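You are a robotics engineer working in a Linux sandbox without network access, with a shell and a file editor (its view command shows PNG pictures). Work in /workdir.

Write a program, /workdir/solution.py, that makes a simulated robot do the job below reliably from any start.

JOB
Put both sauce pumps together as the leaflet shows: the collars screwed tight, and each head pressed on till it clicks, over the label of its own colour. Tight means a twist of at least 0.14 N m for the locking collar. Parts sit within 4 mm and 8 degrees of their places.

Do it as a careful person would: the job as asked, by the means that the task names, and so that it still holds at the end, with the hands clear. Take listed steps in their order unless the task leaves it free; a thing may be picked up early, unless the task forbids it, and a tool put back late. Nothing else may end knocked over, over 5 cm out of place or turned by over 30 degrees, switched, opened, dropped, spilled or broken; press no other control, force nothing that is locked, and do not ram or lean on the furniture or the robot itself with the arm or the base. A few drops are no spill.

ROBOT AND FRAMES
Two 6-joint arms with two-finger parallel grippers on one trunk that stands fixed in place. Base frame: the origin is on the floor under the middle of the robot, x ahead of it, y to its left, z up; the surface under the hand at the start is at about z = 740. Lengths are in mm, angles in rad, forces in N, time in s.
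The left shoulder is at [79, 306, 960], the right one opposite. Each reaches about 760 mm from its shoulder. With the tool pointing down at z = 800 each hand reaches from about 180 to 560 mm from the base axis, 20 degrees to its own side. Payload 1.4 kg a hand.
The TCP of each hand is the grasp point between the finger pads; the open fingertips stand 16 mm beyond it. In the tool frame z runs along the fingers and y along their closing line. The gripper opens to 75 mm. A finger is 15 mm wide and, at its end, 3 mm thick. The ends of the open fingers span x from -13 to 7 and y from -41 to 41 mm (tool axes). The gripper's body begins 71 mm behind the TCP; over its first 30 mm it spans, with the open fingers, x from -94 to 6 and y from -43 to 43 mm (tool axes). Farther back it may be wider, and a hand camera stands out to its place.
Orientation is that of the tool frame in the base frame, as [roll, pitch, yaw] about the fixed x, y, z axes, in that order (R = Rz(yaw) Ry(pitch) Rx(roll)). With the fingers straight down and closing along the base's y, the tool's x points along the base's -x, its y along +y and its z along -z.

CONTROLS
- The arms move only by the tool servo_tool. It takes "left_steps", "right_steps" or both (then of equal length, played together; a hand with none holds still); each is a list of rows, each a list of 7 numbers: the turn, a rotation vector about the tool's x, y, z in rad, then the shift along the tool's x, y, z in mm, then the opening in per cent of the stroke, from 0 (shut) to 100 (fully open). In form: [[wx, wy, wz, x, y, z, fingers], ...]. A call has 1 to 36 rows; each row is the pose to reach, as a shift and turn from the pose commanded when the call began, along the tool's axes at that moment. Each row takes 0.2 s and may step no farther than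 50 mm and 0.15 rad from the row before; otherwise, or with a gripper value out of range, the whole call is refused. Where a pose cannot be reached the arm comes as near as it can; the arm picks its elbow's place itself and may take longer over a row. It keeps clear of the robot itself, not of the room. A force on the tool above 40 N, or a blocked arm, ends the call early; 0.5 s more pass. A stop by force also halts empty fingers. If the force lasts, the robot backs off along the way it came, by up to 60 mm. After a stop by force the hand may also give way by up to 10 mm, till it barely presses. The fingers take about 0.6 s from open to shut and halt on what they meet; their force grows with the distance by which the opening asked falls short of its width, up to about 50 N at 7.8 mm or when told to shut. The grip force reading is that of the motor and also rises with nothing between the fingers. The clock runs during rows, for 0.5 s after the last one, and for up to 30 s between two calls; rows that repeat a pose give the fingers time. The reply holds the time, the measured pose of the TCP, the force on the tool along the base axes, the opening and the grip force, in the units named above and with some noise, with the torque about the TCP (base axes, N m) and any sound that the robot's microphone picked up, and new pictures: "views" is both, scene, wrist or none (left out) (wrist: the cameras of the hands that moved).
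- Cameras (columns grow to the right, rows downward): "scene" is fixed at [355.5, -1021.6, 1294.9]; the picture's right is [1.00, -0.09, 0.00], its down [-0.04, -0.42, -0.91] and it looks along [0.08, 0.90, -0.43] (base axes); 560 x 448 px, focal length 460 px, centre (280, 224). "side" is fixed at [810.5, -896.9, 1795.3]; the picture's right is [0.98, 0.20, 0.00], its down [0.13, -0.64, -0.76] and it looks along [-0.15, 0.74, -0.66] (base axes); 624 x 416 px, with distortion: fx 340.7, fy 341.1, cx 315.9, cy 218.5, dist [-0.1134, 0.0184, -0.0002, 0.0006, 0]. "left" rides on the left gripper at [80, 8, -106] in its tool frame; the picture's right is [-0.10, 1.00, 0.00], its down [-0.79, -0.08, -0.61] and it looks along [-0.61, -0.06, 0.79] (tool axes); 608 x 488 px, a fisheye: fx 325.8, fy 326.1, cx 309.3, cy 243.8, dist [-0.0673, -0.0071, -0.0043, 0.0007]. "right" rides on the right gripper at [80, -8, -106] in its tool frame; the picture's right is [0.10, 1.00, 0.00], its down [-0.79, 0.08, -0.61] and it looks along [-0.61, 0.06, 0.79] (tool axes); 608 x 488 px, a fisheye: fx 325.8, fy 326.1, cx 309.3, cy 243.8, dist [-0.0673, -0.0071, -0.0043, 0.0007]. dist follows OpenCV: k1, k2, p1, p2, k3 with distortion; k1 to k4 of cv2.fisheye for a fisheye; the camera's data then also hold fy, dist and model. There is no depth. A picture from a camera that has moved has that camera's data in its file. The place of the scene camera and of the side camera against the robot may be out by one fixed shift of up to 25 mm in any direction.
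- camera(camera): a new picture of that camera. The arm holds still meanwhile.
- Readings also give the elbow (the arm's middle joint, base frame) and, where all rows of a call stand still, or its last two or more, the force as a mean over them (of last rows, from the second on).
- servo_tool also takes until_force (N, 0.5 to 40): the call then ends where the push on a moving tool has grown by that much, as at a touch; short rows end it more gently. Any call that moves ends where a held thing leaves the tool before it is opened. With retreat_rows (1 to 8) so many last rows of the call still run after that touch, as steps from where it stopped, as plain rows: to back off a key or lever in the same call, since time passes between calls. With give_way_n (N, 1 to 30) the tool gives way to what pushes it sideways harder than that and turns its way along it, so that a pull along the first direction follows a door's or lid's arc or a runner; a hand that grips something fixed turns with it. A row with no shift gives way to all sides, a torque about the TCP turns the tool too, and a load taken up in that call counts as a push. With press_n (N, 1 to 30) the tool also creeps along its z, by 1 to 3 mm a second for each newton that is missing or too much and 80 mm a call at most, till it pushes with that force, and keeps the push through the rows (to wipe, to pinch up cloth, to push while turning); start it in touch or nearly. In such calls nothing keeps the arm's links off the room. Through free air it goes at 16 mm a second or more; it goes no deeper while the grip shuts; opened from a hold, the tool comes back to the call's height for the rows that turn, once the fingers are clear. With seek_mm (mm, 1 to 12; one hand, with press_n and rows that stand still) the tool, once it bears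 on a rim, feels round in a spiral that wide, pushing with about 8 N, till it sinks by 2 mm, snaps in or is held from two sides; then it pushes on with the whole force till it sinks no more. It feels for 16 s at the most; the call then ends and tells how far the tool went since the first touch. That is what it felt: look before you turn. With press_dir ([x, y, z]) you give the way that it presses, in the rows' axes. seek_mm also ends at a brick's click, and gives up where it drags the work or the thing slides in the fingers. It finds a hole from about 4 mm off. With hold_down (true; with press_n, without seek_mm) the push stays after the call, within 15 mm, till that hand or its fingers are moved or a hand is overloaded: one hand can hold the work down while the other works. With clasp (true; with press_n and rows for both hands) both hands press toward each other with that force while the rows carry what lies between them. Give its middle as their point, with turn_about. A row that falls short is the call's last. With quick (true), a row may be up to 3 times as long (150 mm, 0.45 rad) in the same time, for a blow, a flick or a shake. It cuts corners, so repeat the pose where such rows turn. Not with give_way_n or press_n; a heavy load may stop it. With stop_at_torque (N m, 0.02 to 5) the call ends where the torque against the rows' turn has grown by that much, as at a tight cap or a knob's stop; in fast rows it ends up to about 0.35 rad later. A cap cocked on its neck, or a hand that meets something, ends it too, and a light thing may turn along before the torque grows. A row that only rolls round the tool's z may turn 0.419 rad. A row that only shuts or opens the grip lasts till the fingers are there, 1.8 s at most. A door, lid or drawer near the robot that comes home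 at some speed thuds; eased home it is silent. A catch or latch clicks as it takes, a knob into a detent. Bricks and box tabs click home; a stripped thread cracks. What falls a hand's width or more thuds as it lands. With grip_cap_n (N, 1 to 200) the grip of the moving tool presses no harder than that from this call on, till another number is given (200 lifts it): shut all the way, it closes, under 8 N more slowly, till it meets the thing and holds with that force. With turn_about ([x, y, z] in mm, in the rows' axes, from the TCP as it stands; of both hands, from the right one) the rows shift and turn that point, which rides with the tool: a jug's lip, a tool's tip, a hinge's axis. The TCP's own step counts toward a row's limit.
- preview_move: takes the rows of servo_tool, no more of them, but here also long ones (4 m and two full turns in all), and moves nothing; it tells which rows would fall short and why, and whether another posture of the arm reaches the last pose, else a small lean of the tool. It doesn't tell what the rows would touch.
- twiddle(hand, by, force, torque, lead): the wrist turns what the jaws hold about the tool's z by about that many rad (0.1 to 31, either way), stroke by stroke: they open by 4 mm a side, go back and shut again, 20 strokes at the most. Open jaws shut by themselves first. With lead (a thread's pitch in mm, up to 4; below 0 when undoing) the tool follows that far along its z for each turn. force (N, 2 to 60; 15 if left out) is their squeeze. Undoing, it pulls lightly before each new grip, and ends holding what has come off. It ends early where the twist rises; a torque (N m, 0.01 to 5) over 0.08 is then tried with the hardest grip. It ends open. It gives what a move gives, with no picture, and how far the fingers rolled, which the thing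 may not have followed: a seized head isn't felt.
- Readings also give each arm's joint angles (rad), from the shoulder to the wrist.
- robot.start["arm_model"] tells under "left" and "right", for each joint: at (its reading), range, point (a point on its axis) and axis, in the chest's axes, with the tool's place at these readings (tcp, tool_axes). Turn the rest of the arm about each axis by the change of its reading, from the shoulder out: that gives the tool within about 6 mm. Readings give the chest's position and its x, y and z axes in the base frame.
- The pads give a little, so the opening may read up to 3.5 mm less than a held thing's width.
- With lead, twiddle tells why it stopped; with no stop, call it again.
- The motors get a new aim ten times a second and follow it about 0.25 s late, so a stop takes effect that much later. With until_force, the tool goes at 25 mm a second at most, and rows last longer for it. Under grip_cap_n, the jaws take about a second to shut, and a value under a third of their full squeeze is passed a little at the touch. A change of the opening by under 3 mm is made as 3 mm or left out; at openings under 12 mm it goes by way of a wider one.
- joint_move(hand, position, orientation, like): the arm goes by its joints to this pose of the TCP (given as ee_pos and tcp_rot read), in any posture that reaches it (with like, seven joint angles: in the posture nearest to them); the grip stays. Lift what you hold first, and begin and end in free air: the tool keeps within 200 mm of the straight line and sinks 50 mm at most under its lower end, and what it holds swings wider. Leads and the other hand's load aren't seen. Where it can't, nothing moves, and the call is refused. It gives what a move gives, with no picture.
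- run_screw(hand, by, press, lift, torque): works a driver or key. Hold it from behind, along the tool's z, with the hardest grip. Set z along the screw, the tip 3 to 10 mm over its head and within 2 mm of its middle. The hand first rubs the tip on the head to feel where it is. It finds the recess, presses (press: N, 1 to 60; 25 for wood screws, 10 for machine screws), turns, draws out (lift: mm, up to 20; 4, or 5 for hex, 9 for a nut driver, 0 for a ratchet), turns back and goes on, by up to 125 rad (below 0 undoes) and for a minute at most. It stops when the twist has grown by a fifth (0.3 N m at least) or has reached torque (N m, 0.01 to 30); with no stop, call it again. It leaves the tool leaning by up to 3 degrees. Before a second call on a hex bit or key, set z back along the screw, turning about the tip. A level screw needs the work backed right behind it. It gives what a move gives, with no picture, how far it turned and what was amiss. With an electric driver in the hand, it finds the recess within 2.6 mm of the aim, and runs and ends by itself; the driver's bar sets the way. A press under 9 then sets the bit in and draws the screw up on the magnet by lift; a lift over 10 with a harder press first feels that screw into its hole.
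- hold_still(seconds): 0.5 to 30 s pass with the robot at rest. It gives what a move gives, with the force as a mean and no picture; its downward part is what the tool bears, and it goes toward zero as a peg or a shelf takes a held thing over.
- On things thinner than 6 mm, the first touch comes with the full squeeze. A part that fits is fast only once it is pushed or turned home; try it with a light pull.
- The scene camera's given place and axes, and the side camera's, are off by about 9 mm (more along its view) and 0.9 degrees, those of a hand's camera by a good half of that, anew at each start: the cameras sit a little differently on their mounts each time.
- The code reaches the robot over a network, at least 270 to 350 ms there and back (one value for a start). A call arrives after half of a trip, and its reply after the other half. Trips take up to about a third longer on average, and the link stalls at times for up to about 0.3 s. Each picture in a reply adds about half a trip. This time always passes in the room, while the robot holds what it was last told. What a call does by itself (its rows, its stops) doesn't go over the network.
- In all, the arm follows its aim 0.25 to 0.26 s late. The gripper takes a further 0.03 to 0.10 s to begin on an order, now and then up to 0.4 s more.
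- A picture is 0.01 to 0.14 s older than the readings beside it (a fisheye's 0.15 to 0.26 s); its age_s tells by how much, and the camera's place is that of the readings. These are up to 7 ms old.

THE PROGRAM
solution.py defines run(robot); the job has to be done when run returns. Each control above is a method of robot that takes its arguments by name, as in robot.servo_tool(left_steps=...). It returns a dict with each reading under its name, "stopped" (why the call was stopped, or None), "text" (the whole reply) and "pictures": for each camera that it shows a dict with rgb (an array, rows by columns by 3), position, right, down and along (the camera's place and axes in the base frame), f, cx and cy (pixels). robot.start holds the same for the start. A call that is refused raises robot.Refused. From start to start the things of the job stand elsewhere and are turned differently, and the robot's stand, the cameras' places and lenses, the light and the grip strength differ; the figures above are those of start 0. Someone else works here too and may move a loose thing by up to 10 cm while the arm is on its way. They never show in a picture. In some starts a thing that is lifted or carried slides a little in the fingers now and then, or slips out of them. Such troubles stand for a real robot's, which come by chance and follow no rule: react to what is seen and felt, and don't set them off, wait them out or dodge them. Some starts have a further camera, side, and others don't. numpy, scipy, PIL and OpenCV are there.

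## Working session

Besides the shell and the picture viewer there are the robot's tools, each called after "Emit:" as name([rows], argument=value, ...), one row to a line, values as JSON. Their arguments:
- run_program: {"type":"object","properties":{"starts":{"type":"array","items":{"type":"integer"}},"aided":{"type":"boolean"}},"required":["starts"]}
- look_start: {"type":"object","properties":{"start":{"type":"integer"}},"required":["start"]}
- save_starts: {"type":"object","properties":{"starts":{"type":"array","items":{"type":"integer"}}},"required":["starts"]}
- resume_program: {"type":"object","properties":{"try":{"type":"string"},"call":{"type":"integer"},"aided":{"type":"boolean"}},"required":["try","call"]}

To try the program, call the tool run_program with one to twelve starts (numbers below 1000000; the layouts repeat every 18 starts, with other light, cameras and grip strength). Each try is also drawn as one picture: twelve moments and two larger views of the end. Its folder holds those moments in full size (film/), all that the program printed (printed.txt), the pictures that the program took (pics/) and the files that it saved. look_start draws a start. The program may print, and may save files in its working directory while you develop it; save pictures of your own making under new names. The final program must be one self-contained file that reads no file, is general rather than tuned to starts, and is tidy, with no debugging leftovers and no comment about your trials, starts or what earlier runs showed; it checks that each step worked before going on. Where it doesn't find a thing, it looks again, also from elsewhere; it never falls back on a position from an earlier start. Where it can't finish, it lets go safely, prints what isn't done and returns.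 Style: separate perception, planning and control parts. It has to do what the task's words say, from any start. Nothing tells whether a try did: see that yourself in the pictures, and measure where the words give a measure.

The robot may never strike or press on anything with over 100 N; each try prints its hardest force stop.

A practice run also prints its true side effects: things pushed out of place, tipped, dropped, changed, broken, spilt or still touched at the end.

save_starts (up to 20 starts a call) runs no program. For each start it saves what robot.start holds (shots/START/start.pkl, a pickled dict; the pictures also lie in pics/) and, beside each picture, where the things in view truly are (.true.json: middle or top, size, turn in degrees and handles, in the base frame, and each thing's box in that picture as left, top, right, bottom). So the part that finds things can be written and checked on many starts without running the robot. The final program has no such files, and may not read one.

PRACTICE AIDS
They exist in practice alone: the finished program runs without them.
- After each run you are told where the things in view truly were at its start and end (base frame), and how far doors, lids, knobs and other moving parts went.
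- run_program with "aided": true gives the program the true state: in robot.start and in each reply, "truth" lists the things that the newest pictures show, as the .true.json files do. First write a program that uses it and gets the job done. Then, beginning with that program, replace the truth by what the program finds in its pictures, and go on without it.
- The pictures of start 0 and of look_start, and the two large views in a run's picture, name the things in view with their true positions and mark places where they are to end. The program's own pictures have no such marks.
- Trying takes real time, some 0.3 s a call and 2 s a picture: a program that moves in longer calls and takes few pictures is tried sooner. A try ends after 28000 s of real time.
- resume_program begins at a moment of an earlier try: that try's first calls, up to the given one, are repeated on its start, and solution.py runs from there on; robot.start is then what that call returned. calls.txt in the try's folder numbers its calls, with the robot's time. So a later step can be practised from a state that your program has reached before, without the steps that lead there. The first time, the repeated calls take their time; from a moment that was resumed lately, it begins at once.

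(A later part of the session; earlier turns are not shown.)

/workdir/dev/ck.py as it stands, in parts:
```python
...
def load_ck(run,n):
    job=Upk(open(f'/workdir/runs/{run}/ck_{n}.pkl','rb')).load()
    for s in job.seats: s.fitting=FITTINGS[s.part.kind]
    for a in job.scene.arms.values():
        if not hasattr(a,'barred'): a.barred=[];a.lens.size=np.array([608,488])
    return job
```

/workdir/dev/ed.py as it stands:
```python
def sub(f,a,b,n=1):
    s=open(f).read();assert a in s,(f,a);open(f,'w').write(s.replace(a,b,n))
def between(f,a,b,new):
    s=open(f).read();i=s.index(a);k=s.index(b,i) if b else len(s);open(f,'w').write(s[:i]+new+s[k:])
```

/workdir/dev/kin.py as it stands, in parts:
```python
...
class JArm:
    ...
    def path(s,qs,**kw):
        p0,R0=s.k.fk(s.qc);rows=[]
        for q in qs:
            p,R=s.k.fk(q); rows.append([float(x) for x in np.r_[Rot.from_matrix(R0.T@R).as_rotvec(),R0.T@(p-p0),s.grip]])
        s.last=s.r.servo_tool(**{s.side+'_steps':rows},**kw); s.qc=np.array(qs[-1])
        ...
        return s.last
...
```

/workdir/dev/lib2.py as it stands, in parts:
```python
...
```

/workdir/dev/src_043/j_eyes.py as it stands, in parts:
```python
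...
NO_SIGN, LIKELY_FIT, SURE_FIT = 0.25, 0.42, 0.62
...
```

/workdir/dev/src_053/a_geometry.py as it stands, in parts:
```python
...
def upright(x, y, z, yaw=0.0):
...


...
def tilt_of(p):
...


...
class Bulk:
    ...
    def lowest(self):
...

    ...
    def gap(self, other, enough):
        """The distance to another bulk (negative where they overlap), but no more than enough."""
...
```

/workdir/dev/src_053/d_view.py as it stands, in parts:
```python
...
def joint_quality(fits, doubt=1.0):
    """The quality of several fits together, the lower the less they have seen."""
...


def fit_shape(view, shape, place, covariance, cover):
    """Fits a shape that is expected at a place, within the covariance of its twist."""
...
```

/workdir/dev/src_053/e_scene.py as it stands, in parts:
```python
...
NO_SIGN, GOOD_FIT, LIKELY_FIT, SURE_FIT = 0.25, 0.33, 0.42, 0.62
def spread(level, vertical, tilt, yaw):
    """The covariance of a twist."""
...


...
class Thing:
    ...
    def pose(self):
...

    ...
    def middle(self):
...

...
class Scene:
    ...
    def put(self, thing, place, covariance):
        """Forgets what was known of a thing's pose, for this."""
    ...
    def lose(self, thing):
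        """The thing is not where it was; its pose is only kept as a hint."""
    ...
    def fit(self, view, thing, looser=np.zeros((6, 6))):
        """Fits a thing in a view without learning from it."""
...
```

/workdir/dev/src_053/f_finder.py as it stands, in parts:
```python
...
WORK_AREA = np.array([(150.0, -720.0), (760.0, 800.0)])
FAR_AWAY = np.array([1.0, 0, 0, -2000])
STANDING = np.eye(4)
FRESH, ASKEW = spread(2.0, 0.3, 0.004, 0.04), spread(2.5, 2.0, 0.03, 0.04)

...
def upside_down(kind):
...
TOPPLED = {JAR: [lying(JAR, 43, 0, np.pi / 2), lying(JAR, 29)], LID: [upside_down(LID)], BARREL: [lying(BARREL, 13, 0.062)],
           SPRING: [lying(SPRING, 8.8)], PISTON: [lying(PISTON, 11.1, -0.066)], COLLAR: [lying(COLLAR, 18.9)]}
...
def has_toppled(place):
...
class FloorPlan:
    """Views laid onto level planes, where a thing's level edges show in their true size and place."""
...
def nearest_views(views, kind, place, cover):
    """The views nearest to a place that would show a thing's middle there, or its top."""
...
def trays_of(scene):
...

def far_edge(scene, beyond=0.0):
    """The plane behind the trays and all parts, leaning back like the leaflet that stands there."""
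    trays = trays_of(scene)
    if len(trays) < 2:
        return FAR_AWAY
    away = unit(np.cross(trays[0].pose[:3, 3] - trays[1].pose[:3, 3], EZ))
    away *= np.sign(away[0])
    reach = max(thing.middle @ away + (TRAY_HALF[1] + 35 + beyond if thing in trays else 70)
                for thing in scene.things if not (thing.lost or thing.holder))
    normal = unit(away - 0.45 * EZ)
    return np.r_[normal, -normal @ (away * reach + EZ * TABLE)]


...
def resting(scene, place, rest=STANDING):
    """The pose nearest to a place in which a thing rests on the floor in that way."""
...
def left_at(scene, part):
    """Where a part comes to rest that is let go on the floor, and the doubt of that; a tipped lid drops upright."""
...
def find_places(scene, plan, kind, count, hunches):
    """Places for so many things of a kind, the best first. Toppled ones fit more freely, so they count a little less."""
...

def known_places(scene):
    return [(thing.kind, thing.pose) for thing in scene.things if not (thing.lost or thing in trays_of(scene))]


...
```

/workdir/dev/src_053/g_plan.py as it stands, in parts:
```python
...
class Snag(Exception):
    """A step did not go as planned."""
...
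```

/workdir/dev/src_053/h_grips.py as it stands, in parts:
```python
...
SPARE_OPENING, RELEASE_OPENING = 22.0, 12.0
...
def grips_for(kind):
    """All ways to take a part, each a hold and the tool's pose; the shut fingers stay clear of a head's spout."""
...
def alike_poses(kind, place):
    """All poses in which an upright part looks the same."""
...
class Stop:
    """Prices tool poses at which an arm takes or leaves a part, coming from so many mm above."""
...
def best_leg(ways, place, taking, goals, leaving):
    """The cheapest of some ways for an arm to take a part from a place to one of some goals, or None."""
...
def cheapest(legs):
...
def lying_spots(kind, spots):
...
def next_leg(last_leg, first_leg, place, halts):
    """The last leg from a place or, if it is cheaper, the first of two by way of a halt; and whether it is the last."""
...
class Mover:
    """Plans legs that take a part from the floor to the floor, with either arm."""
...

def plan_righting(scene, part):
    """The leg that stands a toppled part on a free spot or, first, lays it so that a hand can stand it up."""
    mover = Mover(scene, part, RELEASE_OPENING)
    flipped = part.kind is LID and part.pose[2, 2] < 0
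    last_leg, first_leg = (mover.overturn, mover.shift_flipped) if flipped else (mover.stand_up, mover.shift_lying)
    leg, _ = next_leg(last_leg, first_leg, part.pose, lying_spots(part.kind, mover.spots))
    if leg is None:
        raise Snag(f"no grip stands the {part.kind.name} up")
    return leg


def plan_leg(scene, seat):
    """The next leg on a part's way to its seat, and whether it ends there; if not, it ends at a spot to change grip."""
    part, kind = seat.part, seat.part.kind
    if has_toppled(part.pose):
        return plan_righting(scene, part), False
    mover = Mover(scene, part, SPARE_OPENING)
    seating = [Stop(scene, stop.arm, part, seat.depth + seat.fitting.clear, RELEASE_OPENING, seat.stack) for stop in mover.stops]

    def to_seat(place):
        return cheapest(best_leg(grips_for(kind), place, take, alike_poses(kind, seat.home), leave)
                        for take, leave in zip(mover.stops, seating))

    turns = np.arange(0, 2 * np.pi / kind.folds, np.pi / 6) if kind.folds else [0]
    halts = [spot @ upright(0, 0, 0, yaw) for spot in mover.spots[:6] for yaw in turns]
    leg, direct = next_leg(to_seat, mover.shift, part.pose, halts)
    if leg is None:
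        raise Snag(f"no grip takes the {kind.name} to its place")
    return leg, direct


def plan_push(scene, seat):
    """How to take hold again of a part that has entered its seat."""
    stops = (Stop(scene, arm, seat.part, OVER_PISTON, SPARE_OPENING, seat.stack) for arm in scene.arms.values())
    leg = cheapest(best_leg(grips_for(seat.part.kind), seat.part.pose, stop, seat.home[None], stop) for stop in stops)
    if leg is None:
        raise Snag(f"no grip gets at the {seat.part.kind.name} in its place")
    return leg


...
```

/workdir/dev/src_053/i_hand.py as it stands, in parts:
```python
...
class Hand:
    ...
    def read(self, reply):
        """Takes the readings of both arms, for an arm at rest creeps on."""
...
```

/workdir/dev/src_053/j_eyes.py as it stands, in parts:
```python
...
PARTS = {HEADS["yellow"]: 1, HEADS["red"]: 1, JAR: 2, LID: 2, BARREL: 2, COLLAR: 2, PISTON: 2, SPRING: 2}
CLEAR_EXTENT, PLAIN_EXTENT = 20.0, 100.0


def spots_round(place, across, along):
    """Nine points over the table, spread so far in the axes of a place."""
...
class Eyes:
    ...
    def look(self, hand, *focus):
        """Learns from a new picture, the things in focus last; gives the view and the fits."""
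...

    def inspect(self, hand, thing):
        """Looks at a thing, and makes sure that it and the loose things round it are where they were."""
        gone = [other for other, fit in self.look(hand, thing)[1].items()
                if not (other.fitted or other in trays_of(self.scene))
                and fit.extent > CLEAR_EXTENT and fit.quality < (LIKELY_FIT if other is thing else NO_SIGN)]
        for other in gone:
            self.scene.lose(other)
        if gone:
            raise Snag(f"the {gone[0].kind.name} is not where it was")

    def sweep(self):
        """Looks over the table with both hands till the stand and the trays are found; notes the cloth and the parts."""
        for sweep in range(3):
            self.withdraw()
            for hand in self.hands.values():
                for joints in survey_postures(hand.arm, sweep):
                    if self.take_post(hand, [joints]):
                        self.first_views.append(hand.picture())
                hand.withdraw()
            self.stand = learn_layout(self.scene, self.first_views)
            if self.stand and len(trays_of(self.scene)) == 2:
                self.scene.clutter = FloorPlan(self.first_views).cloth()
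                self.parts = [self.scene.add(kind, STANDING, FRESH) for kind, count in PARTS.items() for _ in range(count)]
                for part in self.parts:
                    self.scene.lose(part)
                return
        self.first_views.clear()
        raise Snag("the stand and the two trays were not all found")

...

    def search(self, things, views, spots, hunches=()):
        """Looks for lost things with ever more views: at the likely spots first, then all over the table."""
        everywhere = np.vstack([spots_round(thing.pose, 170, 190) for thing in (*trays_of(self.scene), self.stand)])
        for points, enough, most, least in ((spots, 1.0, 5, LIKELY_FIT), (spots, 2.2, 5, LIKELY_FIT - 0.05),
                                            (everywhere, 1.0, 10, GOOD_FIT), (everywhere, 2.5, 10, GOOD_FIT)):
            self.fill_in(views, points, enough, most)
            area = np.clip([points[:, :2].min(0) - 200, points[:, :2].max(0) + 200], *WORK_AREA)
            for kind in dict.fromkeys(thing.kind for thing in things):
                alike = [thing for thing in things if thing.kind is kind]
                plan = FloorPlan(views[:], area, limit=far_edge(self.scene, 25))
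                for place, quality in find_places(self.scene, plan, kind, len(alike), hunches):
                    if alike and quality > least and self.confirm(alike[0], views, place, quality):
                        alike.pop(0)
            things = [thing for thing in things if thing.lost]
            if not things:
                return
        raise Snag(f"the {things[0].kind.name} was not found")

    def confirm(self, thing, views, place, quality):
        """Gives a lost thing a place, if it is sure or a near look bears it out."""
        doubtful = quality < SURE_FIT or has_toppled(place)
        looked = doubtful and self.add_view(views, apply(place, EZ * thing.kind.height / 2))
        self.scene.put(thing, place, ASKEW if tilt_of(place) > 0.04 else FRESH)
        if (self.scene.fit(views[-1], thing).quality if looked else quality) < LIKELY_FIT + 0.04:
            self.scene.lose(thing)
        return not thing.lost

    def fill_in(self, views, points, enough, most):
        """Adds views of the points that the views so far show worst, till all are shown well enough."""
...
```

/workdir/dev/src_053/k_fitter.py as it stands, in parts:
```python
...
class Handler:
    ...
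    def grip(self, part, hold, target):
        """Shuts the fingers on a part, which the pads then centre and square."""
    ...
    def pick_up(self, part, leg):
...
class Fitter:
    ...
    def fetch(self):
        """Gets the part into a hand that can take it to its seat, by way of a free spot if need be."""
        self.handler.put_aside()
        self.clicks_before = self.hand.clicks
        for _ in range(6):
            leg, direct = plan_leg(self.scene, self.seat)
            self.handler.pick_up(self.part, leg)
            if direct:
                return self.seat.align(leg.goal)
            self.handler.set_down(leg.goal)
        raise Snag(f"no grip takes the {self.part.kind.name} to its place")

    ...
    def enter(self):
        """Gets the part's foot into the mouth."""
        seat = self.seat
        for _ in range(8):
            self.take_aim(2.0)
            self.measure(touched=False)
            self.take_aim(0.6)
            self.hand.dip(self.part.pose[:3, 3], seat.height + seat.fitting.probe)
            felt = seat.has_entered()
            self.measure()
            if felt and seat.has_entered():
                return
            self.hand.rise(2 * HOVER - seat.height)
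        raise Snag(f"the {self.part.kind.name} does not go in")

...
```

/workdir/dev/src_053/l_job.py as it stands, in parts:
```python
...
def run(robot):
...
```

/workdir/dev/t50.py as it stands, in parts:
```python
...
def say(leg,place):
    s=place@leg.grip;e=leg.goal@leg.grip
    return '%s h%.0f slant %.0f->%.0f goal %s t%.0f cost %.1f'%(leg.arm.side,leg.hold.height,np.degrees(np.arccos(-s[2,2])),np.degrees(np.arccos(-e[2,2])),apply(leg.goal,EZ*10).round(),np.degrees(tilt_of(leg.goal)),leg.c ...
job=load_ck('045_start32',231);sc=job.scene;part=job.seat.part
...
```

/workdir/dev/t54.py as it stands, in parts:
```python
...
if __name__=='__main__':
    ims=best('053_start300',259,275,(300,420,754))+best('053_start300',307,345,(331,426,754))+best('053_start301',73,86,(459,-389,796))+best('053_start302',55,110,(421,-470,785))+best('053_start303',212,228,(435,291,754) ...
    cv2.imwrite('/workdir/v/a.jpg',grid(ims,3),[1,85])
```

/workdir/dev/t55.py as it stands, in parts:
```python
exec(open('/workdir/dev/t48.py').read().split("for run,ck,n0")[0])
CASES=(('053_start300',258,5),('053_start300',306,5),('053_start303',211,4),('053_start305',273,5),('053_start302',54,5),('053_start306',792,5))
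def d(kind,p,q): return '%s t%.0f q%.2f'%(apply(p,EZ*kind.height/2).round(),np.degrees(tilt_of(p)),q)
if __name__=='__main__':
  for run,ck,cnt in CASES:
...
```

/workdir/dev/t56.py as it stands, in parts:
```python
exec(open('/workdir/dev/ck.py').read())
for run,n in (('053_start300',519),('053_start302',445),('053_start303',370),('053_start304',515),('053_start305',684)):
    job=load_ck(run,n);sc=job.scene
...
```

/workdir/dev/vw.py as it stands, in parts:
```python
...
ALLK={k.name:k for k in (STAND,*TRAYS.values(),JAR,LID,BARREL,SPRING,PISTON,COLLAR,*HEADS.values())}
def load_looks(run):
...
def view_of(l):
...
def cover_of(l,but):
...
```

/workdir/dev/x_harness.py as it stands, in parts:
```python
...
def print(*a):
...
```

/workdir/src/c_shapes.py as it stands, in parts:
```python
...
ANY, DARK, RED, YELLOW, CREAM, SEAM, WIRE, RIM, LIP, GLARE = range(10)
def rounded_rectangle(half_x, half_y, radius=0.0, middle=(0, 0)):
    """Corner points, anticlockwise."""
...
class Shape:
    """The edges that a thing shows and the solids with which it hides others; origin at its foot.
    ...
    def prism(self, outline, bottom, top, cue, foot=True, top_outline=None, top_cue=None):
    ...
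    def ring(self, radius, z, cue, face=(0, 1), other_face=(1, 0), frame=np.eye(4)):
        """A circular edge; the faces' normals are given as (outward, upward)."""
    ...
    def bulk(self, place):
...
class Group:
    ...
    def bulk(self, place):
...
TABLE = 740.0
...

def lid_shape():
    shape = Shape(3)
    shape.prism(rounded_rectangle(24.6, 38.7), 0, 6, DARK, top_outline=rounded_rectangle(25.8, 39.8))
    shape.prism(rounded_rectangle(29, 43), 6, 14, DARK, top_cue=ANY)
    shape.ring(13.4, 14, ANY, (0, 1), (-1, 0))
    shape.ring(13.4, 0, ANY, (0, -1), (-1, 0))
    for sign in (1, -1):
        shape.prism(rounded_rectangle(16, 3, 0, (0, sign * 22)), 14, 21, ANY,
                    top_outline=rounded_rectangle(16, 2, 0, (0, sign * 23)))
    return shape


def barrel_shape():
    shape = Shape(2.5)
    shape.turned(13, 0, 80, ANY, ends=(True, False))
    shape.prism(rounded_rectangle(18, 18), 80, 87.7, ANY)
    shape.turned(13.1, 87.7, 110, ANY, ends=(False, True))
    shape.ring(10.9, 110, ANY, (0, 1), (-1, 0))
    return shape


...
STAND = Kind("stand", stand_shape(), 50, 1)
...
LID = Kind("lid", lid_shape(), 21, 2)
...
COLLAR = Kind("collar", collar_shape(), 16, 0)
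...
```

View /workdir/v/a.jpg

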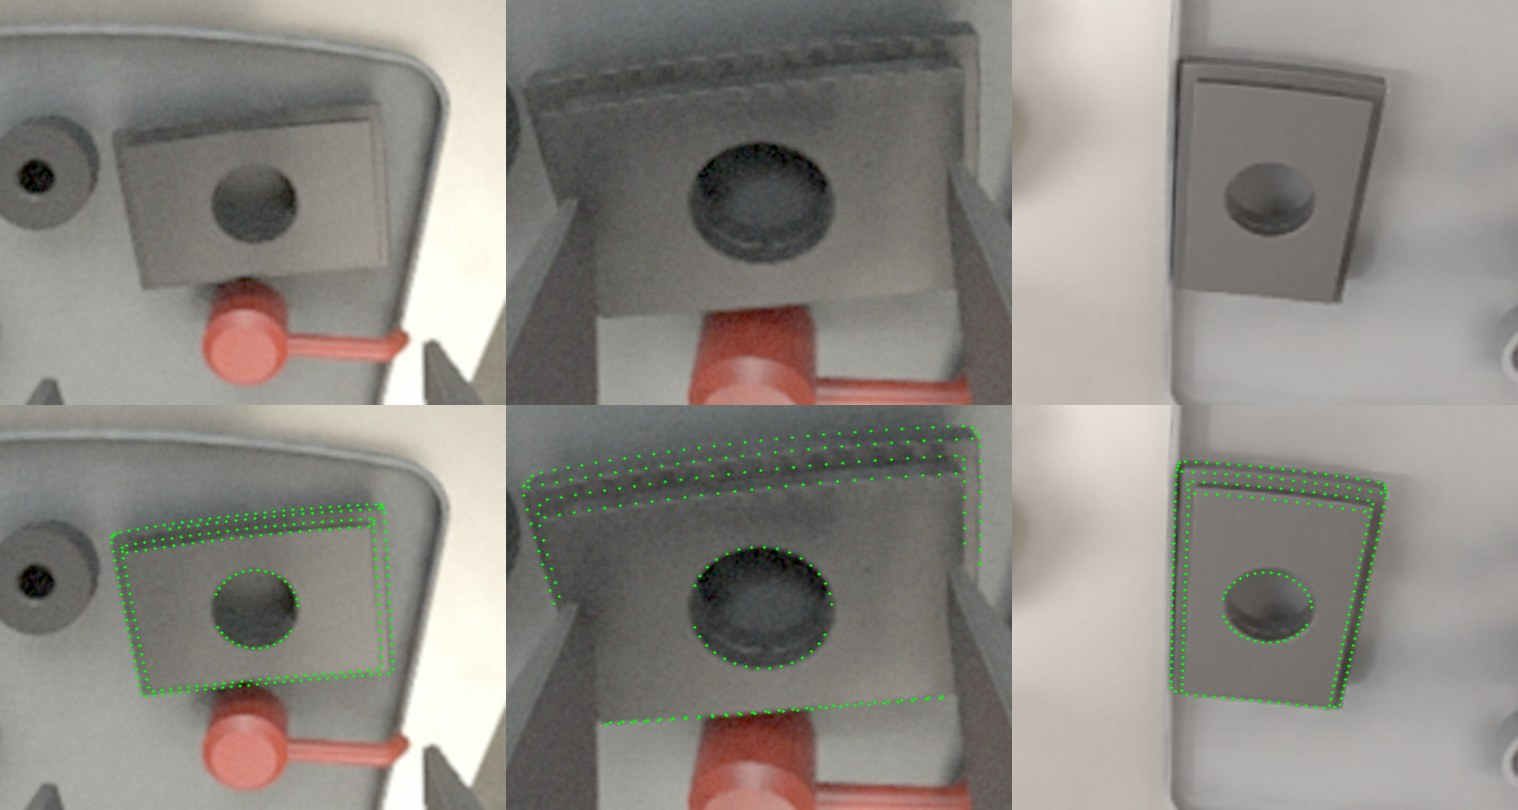

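```bash
cd /workdir && export OMP_NUM_THREADS=1 OPENBLAS_NUM_THREADS=1; cat > dev/t59.py <<'E'
exec(open('/workdir/dev/vw.py').read().split("if __name__")[0])
from multiprocessing import Pool
R1=Shape(3)
for sign in (1,-1): R1.prism(rounded_rectangle(16, 3, 0, (0, sign * 22)), 14, 21, ANY, top_outline=rounded_rectangle(16, 2, 0, (0, sign * 23)))
R2=Shape(2);R2.ring(7,16,ANY,(0,1),(-1,0))
CROWN={'lid':R1,'collar':R2}
def one(run):
    out=[]
    for n,l in load_looks(run).items():
        if 'things' not in l: continue
        for i,(name,p,fo,lost,h) in enumerate(l['things']):
            if fo and name in('lid',) and not h and not lost and p[2,3]<785 and abs(p[2,2])>0.9:
                k=ALLK[name];v=view_of(l);cover=cover_of(l,i)
                c=[t for t in l['truth'] if name in t['name'] and 'centre' in t]
                if not c: continue
                t=min(c,key=lambda t:np.linalg.norm(t['centre']-p[:3,3]))
                own=fit_shape(v,k.shape,p,spread(.3,.3,.002,.005),cover)
                if own.quality<0.4: continue
                if p[2,2]<0: p=p@upside_down(k)
                a=fit_shape(v,CROWN[name],p,spread(.5,.5,.003,.005),cover)
                out.append((run[-6:],n,name,t.get('tilt',0)<90,round(float(a.quality),2),round(a.extent),round(float(own.quality),2)))
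    return out
runs=[os.path.basename(d) for g in ('048','053','046','045','044') for d in sorted(glob.glob(f'/workdir/runs/{g}_start*')) if os.path.exists(d+'/looks.pkl')]
R=sum(Pool(4).map(one,runs),[])
up=sorted((r for r in R if r[3]),key=lambda r:r[4]);print(len(up),'upright, median',up[len(up)//2][4],'lowest',[r[:2]+r[4:] for r in up[:8]])
print('flipped',[r[:2]+r[4:] for r in R if not r[3]])
E
python dev/t59.py 2>&1 | tail -5
```

```text
230 upright, median 0.73 lowest [('tart35', 177, 0.42, 71, 0.71), ('art305', 261, 0.43, 59, 0.42), ('tart48', 262, 0.52, 71, 0.66), ('tart34', 165, 0.52, 40, 0.75), ('art300', 183, 0.55, 71, 0.69), ('tart37', 185, 0.55, 70, 0.7), ('art305', 188, 0.56, 69, 0.73), ('art305', 224, 0.56, 69, 0.64)]
flipped [('art300', 278, 0.11, 32, 0.48), ('art300', 293, 0.12, 32, 0.52), ('art300', 295, 0.12, 65, 0.47), ('art300', 297, 0.17, 66, 0.43), ('tart32', 233, 0.07, 54, 0.62), ('tart32', 235, 0.07, 69, 0.63), ('tart32', 237, 0.09, 70, 0.62)]
```

```bash
cd /workdir && export OMP_NUM_THREADS=1 OPENBLAS_NUM_THREADS=1; sed -i "s/name in('lid',)/name in('collar',)/" dev/t59.py; python dev/t59.py 2>&1 | tail -5; echo bore; sed -i "s/R2.ring(7,16/R2.ring(13.5,16/; s/up\[:8\]/up[-8:]/" dev/t59.py;  python dev/t59.py 2>&1 | tail -5
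```

```text
185 upright, median 0.82 lowest [('art308', 787, 0.0, 0, 0.94), ('art308', 820, 0.0, 0, 0.92), ('tart50', 464, 0.52, 11, 0.82), ('art307', 486, 0.52, 12, 0.79), ('tart28', 525, 0.52, 8, 0.83), ('tart28', 527, 0.57, 11, 0.83), ('tart54', 644, 0.58, 13, 0.71), ('art307', 488, 0.59, 13, 0.72)]
flipped [('art306', 625, 0.35, 7, 0.83), ('art306', 627, 0.42, 12, 0.8), ('art306', 629, 0.41, 13, 0.76), ('art307', 512, 0.17, 8, 0.71), ('art307', 514, 0.35, 12, 0.67), ('art307', 516, 0.19, 13, 0.62), ('art308', 611, 0.35, 7, 0.64), ('art308', 613, 0.47, 10, 0.58), ('art308', 616, 0.57, 11, 0.57), ('art308', 634, 0.37, 10, 0.83), ('art308', 637, 0.4, 8, 0.77), ('art308', 639, 0.33, 10, 0.77), ('art308', 642, 0.16, 10, 0.68)]
bore
185 upright, median 0.07 lowest [('tart37', 479, 0.29, 27, 0.77), ('tart55', 614, 0.33, 14, 0.85), ('art306', 598, 0.33, 25, 0.72), ('tart28', 529, 0.35, 21, 0.75), ('tart52', 440, 0.36, 23, 0.77), ('tart37', 640, 0.42, 21, 0.87), ('art307', 678, 0.53, 21, 0.85), ('art307', 646, 0.6, 21, 0.91)]
flipped [('art306', 625, 0.98, 14, 0.83), ('art306', 627, 0.94, 22, 0.8), ('art306', 629, 0.81, 25, 0.76), ('art307', 512, 0.96, 15, 0.71), ('art307', 514, 0.9, 22, 0.67), ('art307', 516, 0.97, 25, 0.62), ('art308', 611, 0.36, 14, 0.64), ('art308', 613, 0.66, 19, 0.58), ('art308', 616, 0.46, 21, 0.57), ('art308', 634, 0.98, 20, 0.83), ('art308', 637, 0.99, 16, 0.77), ('art308', 639, 0.91, 20, 0.77), ('art308', 642, 0.94, 20, 0.68)]
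```

```bash
cd /workdir && export OMP_NUM_THREADS=1 OPENBLAS_NUM_THREADS=1; python - <<'E'
exec(open('dev/ed.py').read())
f='src/c_shapes.py'
between(f,'def lid_shape():','def barrel_shape','''def ribs_shape():
    shape = Shape(3)
    for sign in (1, -1):
        shape.prism(rounded_rectangle(16, 3, 0, (0, sign * 22)), 14, 21, ANY,
                    top_outline=rounded_rectangle(16, 2, 0, (0, sign * 23)))
    return shape


def lid_shape():
    shape = ribs_shape()
    shape.prism(rounded_rectangle(24.6, 38.7), 0, 6, DARK, top_outline=rounded_rectangle(25.8, 39.8))
    shape.prism(rounded_rectangle(29, 43), 6, 14, DARK, top_cue=ANY)
    shape.ring(13.4, 14, ANY, (0, 1), (-1, 0))
    shape.ring(13.4, 0, ANY, (0, -1), (-1, 0))
    return shape


''')
f='src/f_finder.py'
sub(f,'''def known_places(scene):''','''def has_moved(scene, views, part):
    """Whether some views together show clearly that a part is not at its place."""
    cover = scene.bulk([part])
    fits = [fit_shape(view, part.kind.shape, part.pose, FRESH, view.cover + cover)
            for view in nearest_views(views, part.kind, part.pose, cover)]
    return sum(fit.extent for fit in fits) > 2 * CLEAR_EXTENT and joint_quality(fits) < GOOD_FIT


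def is_flipped(scene, view, part):
    """Whether a part on the floor that passes for upright is upside down: a lid shows no ribs then, a collar its bore."""
    if part.kind not in (LID, COLLAR) or has_toppled(part.pose) or part.middle[2] > TABLE + 40:
        return False
    cover = scene.cover(view.side, [part])
    if part.kind is LID:
        ribs = fit_shape(view, ribs_shape(), part.pose, spread(0.5, 0.5, 0.003, 0.005), cover)
        return ribs.extent > CLEAR_EXTENT and ribs.quality < NO_SIGN
    own, other = (fit_shape(view, COLLAR.shape, part.pose @ rest, FRESH, cover) for rest in (STANDING, upside_down(COLLAR)))
    return other.extent > CLEAR_EXTENT and other.quality > own.quality + 0.03


def known_places(scene):''')
sub(f,'''STANDING = np.eye(4)
''','''CLEAR_EXTENT, PLAIN_EXTENT = 20.0, 100.0
STANDING = np.eye(4)
''')
f='src/j_eyes.py'
sub(f,'''CLEAR_EXTENT, PLAIN_EXTENT = 20.0, 100.0
''','')
between(f,'    def inspect(self, hand, thing):','    def sweep(self):','''    def inspect(self, hand, thing):
        """Looks at a thing, and makes sure that it and the loose things round it are where they were, the same way up."""
        view, fits = self.look(hand, thing)
        gone = [other for other, fit in fits.items() if not (other.fitted or other in trays_of(self.scene))
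                and fit.extent > CLEAR_EXTENT and fit.quality < (LIKELY_FIT if other is thing else NO_SIGN)]
        for other in gone:
            self.scene.lose(other)
        if gone:
            raise Snag(f"the {gone[0].kind.name} is not where it was")
        if is_flipped(self.scene, view, thing):
            self.scene.put(thing, thing.pose @ upside_down(thing.kind), ASKEW)
            raise Snag(f"the {thing.kind.name} is upside down")

''')
between(f,'    def search(self, things, views, spots, hunches=()):','    def confirm(','''    def search(self, things, views, spots, hunches=()):
        """Looks for lost things with ever more views: at the likely spots first, then all over the table.

        Parts that turn out to have been knocked aside are sought too. The hunches are places for the first thing.
        """
        everywhere = np.vstack([spots_round(thing.pose, 170, 190) for thing in (*trays_of(self.scene), self.stand)])
        hunches = {thing.kind: hunches for thing in things[:1]}
        for points, enough, most, least in ((spots, 1.0, 5, LIKELY_FIT), (spots, 2.2, 5, LIKELY_FIT - 0.05),
                                            (everywhere, 1.0, 10, GOOD_FIT), (everywhere, 2.5, 10, GOOD_FIT)):
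            self.fill_in(views, points, enough, most)
            for part in loose_parts(self.scene):
                if has_moved(self.scene, views, part):
                    self.scene.lose(part)
                    things = things + [part]
            area = np.clip([points[:, :2].min(0) - 200, points[:, :2].max(0) + 200], *WORK_AREA)
            for kind in dict.fromkeys(thing.kind for thing in things):
                alike = [thing for thing in things if thing.kind is kind]
                plan = FloorPlan(views[:], area, limit=far_edge(self.scene, 25))
                for place, quality in find_places(self.scene, plan, kind, len(alike), hunches.get(kind, ())):
                    if alike and quality > least and self.confirm(alike[0], views, place, quality):
                        alike.pop(0)
            things = [thing for thing in things if thing.lost]
            if not things:
                return
        raise Snag(f"the {things[0].kind.name} was not found")

''')
f='src/f_finder.py'
sub(f,'''def far_edge(scene, beyond=0.0):''','''def loose_parts(scene):
    """The parts that are known to be on the floor."""
    return [thing for thing in scene.things if thing.kind is not STAND and thing not in trays_of(scene)
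            and not (thing.lost or thing.holder or thing.fitted) and thing.bulk().lowest() < TABLE + 30]


def far_edge(scene, beyond=0.0):''')
f='src/h_grips.py'
between(f,'def plan_righting(scene, part):','def plan_push(','''def plan_righting(scene, part):
    """The leg that stands a toppled part on a free spot or, first, lays it so that a hand can stand it up; or None."""
    mover = Mover(scene, part, RELEASE_OPENING)
    flipped = part.kind is LID and part.pose[2, 2] < 0
    last_leg, first_leg = (mover.overturn, mover.shift_flipped) if flipped else (mover.stand_up, mover.shift_lying)
    return next_leg(last_leg, first_leg, part.pose, lying_spots(part.kind, mover.spots))[0]


def plan_leg(scene, seat):
    """The next leg on a part's way to its seat, and whether it ends there; if not, it ends at a spot to change grip."""
    part, kind = seat.part, seat.part.kind
    if has_toppled(part.pose):
        return plan_righting(scene, part), False
    mover = Mover(scene, part, SPARE_OPENING)
    seating = [Stop(scene, stop.arm, part, seat.depth + seat.fitting.clear, RELEASE_OPENING, seat.stack) for stop in mover.stops]

    def to_seat(place):
        return cheapest(best_leg(grips_for(kind), place, take, alike_poses(kind, seat.home), leave)
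                        for take, leave in zip(mover.stops, seating))

    turns = np.arange(0, 2 * np.pi / kind.folds, np.pi / 6) if kind.folds else [0]
    halts = [spot @ upright(0, 0, 0, yaw) for spot in mover.spots[:6] for yaw in turns]
    return next_leg(to_seat, mover.shift, part.pose, halts)


def plan_move(scene, seat):
    """Which part to move next, by which leg, and whether that ends at the seat. A part with no grip is given room first."""
    leg, direct = plan_leg(scene, seat)
    if leg:
        return seat.part, leg, direct
    gaps = {other: other.bulk().gap(seat.part.bulk(), 45) for other in loose_parts(scene) if other is not seat.part}
    for other in sorted(gaps, key=gaps.get):
        leg = gaps[other] < 45 and plan_righting(scene, other)
        if leg:
            return other, leg, False
    raise Snag(f"no grip takes the {seat.part.kind.name} to its place")


''')
f='src/k_fitter.py'
sub(f,'''        for _ in range(6):
            leg, direct = plan_leg(self.scene, self.seat)
            self.handler.pick_up(self.part, leg)
''','''        for _ in range(8):
            part, leg, direct = plan_move(self.scene, self.seat)
            self.handler.pick_up(part, leg)
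''')
E
cat > dev/t60.py <<'E'
exec(open('/workdir/dev/ck.py').read())
def show(job,times=5):
    sc,seat=job.scene,job.seat
    for _ in range(times):
        t0=time.time()
        try: part,leg,direct=plan_move(sc,seat)
        except Snag as s: print('   ',s);return
        a,b=part.pose@leg.grip,leg.goal@leg.grip
        print('   ',part.kind.name,leg.arm.side,'from',part.pose[:3,3].round(),'t%.0f'%np.degrees(tilt_of(part.pose)),'to',leg.goal[:3,3].round(),'t%.0f'%np.degrees(tilt_of(leg.goal)),'slants %.0f %.0f'%tuple(np.degrees(np.arccos(-t[2,2])) for t in (a,b)),'cost %.1f'%leg.cost,direct,'%.0f s'%(time.time()-t0),flush=True)
        if direct: return
        part.place=leg.goal;p,c=left_at(sc,part)
        if has_toppled(p) and part.kind is not LID: p=resting(sc,p,TOPPLED[part.kind][0]) if 0 else p
        sc.put(part,p,c)
if __name__=='__main__':
    print('301');show(load_ck('053_start301',86))
    print('303');show(load_ck('053_start303',228))
    for run,n,at in (('053_start306',605,(303,145)),('053_start307',492,(453,391)),('053_start308',577,(513,-60))):
        job=load_ck(run,n);sc=job.scene
        sc.put(job.seat.part,resting(sc,upright(*at,0))@upside_down(COLLAR),ASKEW);print(run);show(job)
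E
python dev/t60.py
```

```text
301
    jar left from [448. 372. 745.] t0 to [410.  71. 746.] t0 slants 10 10 cost 0.7 True 0 s
303
    lid right from [ 343. -346.  743.] t0 to [289.  -6. 845.] t0 slants 0 0 cost 0.6 True 0 s
053_start306
    collar right from [303. 145. 756.] t180 to [272. 126. 763.] t107 slants 20 53 cost 14.1 False 11 s
    collar left from [272. 126. 763.] t107 to [268. 133. 759.] t90 slants 20 3 cost 0.7 False 12 s
    collar left from [268. 133. 759.] t90 to [501. 108. 740.] t0 slants 40 50 cost 7.5 False 11 s
    collar left from [501. 108. 740.] t0 to [304. -15. 883.] t0 slants 10 10 cost 1.4 True 0 s
053_start307
    red head left from [392. 392. 744.] t0 to [361. -18. 740.] t0 slants 0 0 cost 0.5 False 10 s
    no grip takes the collar to its place
053_start308
    collar right from [513. -60. 756.] t180 to [ 394. -153.  763.] t90 slants 50 40 cost 8.4 False 10 s
    collar right from [ 394. -153.  763.] t90 to [ 398. -160.  744.] t0 slants 40 50 cost 8.7 False 9 s
    collar left from [ 398. -160.  744.] t0 to [484.  69. 884.] t0 slants 30 30 cost 2.0 True 0 s
```

```bash
cd /workdir && ls && ls src dev | head -150 && wc -l src/* solution.py dev/solution_047.py && cmp solution.py dev/solution_047.py && echo same
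```

```text
dev
pics
runs
shots
solution.py
src
start0
v
dev:
ba.pkl
baH.pkl
base.py
build.sh
cam.py
ck.py
dims.py
dips.py
ed.py
ends.py
fing.pkl
kin.py
leaf.pkl
lg.sh
lib.py
lib2.py
lib3.py
models.py
mos.py
old
plot.py
rect.py
rel.pkl
solution_043.py
solution_047.py
src_037
src_038
src_042
src_043
src_045
src_047
src_053
src_ok036
src_old1
st.py
t1.py
t10.py
t11.py
t12.py
t13.py
t14.py
t15.py
t16.py
t17.py
t18.py
t19.py
t2.py
t20.py
t21.py
t22.py
t23.py
t24.py
t25.py
t26.py
t27.py
t28.py
t29.py
t3.py
t30.py
t31.py
t32.py
t33.py
t34.py
t35.py
t36.py
t37.py
t38.py
t39.py
t4.py
t40.py
t41.py
t42.py
t43.py
t44.py
t45.py
t46.py
t47.py
t48.py
t49.py
t5.py
t50.py
t51.py
t53.py
t54.py
t55.py
t56.py
t57.py
t58.py
t59.py
t6.py
t60.py
t7.py
t8.py
t9.py
top100.pkl
top101.pkl
top103.pkl
top104.pkl
truth.py
views0.pkl
views1.pkl
vw.py
x_a.py
x_cal.py
x_creep.py
x_drop.py
x_fault.py
x_harness.py
x_res.py
x_survey.py

src:
a_geometry.py
b_arm.py
c_shapes.py
d_view.py
e_scene.py
f_finder.py
g_plan.py
h_grips.py
i_hand.py
j_eyes.py
k_fitter.py
k_screwer.py
l_job.py
   182 src/a_geometry.py
   121 src/b_arm.py
   264 src/c_shapes.py
   230 src/d_view.py
   317 src/e_scene.py
   373 src/f_finder.py
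   165 src/g_plan.py
   380 src/h_grips.py
   239 src/i_hand.py
   175 src/j_eyes.py
   264 src/k_fitter.py
    83 src/k_screwer.py
    86 src/l_job.py
  2817 solution.py
  2817 dev/solution_047.py
  8513 total
same
```

```bash
cd /workdir && diff -r dev/src_047 src; cat dev/build.sh
```

```text
diff -r dev/src_047/c_shapes.py src/c_shapes.py
180c180
< def lid_shape():
---
> def ribs_shape():
182,184d181
<     shape.prism(rounded_rectangle(24.6, 38.7), 0, 6, DARK, top_outline=rounded_rectangle(25.8, 39.8))
<     shape.prism(rounded_rectangle(29, 43), 6, 14, DARK, top_cue=ANY)
<     shape.ring(13.4, 14, ANY, (0, 1), (-1, 0))
190a188,196
> def lid_shape():
>     shape = ribs_shape()
>     shape.prism(rounded_rectangle(24.6, 38.7), 0, 6, DARK, top_outline=rounded_rectangle(25.8, 39.8))
>     shape.prism(rounded_rectangle(29, 43), 6, 14, DARK, top_cue=ANY)
>     shape.ring(13.4, 14, ANY, (0, 1), (-1, 0))
>     shape.ring(13.4, 0, ANY, (0, -1), (-1, 0))
>     return shape
> 
> 
218a225
>     shape.ring(13.5, 0, ANY, (0, -1), (-1, 0))
diff -r dev/src_047/f_finder.py src/f_finder.py
8a9
> CLEAR_EXTENT, PLAIN_EXTENT = 20.0, 100.0
210a212,217
> def loose_parts(scene):
>     """The parts that are known to be on the floor."""
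>     return [thing for thing in scene.things if thing.kind is not STAND and thing not in trays_of(scene)
>             and not (thing.lost or thing.holder or thing.fitted) and thing.bulk().lowest() < TABLE + 30]
> 
> 
242a250,254
> def settled(scene, place):
>     """A fitted pose, set upright on the floor unless it clearly leans."""
>     return place if tilt_of(place) > 0.06 else resting(scene, place)
> 
> 
270c282
<     return [(resting(scene, place), quality) for place, quality in best_apart(kind, weighed, known)]
---
>     return [(settled(scene, place), quality) for place, quality in best_apart(kind, weighed, known)]
274c286
<     """Places for things of a kind that lie, maybe with one end on something, or lean in or on a cup."""
---
>     """Places for things of a kind that lie or stand, maybe with one end on something, or lean in or on a cup."""
277a290
>     guesses += [(resting(scene, place), kind.height) for place in plan.likely_places(kind, STANDING, 3)]
282c295
<     return best_apart(kind, [(place, quality) for place, quality in weighed
---
>     return best_apart(kind, [(settled(scene, place), quality) for place, quality in weighed
292a306,325
> 
> 
> def has_moved(scene, views, part):
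>     """Whether some views together show clearly that a part is not at its place."""
>     cover = scene.bulk([part])
>     fits = [fit_shape(view, part.kind.shape, part.pose, FRESH, view.cover + cover)
>             for view in nearest_views(views, part.kind, part.pose, cover)]
>     return sum(fit.extent for fit in fits) > 2 * CLEAR_EXTENT and joint_quality(fits) < GOOD_FIT
> 
> 
> def is_flipped(scene, view, part):
>     """Whether a part on the floor that passes for upright is upside down: a lid shows no ribs then, a collar its bore."""
>     if part.kind not in (LID, COLLAR) or has_toppled(part.pose) or part.middle[2] > TABLE + 40:
>         return False
>     cover = scene.cover(view.side, [part])
>     if part.kind is LID:
>         ribs = fit_shape(view, ribs_shape(), part.pose, spread(0.5, 0.5, 0.003, 0.005), cover)
>         return ribs.extent > CLEAR_EXTENT and ribs.quality < NO_SIGN
>     own, other = (fit_shape(view, COLLAR.shape, part.pose @ rest, FRESH, cover) for rest in (STANDING, upside_down(COLLAR)))
>     return other.extent > CLEAR_EXTENT and other.quality > own.quality + 0.03
diff -r dev/src_047/h_grips.py src/h_grips.py
300c300
<     """The leg that stands a toppled part on a free spot or, first, lays it so that a hand can stand it up."""
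---
>     """The leg that stands a toppled part on a free spot or, first, lays it so that a hand can stand it up; or None."""
304,307c304
<     leg, _ = next_leg(last_leg, first_leg, part.pose, lying_spots(part.kind, mover.spots))
<     if leg is None:
<         raise Snag(f"no grip stands the {part.kind.name} up")
<     return leg
---
>     return next_leg(last_leg, first_leg, part.pose, lying_spots(part.kind, mover.spots))[0]
324,327c321,334
<     leg, direct = next_leg(to_seat, mover.shift, part.pose, halts)
<     if leg is None:
<         raise Snag(f"no grip takes the {kind.name} to its place")
<     return leg, direct
---
>     return next_leg(to_seat, mover.shift, part.pose, halts)
> 
> 
> def plan_move(scene, seat):
>     """Which part to move next, by which leg, and whether that ends at the seat. A part with no grip is given room first."""
>     leg, direct = plan_leg(scene, seat)
>     if leg:
>         return seat.part, leg, direct
>     gaps = {other: other.bulk().gap(seat.part.bulk(), 45) for other in loose_parts(scene) if other is not seat.part}
>     for other in sorted(gaps, key=gaps.get):
>         leg = gaps[other] < 45 and plan_righting(scene, other)
>         if leg:
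>             return other, leg, False
>     raise Snag(f"no grip takes the {seat.part.kind.name} to its place")
diff -r dev/src_047/j_eyes.py src/j_eyes.py
8d7
< CLEAR_EXTENT = 20.0
34c33,38
<         return view, self.scene.study(view, [thing for thing in near if thing not in focus] + list(focus), focus)
---
>         fits = self.scene.study(view, [thing for thing in near if thing not in focus] + list(focus), focus)
>         stand_fit = fits.get(self.stand, NO_FIT)
>         if stand_fit.extent > PLAIN_EXTENT and stand_fit.quality < 0.6 * NO_SIGN:
>             self.scene.lose(self.stand)
>             raise Snag("the stand is not where it was")
>         return view, fits
37,39c41,43
<         """Looks at a thing, and makes sure that it and the loose things round it are where they were."""
<         gone = [other for other, fit in self.look(hand, thing)[1].items()
<                 if not (other.fitted or other in trays_of(self.scene))
---
>         """Looks at a thing, and makes sure that it and the loose things round it are where they were, the same way up."""
>         view, fits = self.look(hand, thing)
>         gone = [other for other, fit in fits.items() if not (other.fitted or other in trays_of(self.scene))
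44a49,51
>         if is_flipped(self.scene, view, thing):
>             self.scene.put(thing, thing.pose @ upside_down(thing.kind), ASKEW)
>             raise Snag(f"the {thing.kind.name} is upside down")
87c94,97
<         """Looks for lost things with ever more views: at the likely spots first, then all over the table."""
---
>         """Looks for lost things with ever more views: at the likely spots first, then all over the table.
> 
>         Parts that turn out to have been knocked aside are sought too. The hunches are places for the first thing.
>         """
88a99
>         hunches = {thing.kind: hunches for thing in things[:1]}
91a103,106
>             for part in loose_parts(self.scene):
>                 if has_moved(self.scene, views, part):
>                     self.scene.lose(part)
>                     things = things + [part]
96c111
<                 for place, quality in find_places(self.scene, plan, kind, len(alike), hunches):
---
>                 for place, quality in find_places(self.scene, plan, kind, len(alike), hunches.get(kind, ())):
diff -r dev/src_047/k_fitter.py src/k_fitter.py
159,161c159,161
<         for _ in range(6):
<             leg, direct = plan_leg(self.scene, self.seat)
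<             self.handler.pick_up(self.part, leg)
---
>         for _ in range(8):
>             part, leg, direct = plan_move(self.scene, self.seat)
>             self.handler.pick_up(part, leg)
#!/bin/bash
# usage: build.sh [extra files appended]
cd /workdir; cat src/*.py "$@" > solution.py; python -c "import ast;ast.parse(open('solution.py').read())" && wc -l solution.py
```

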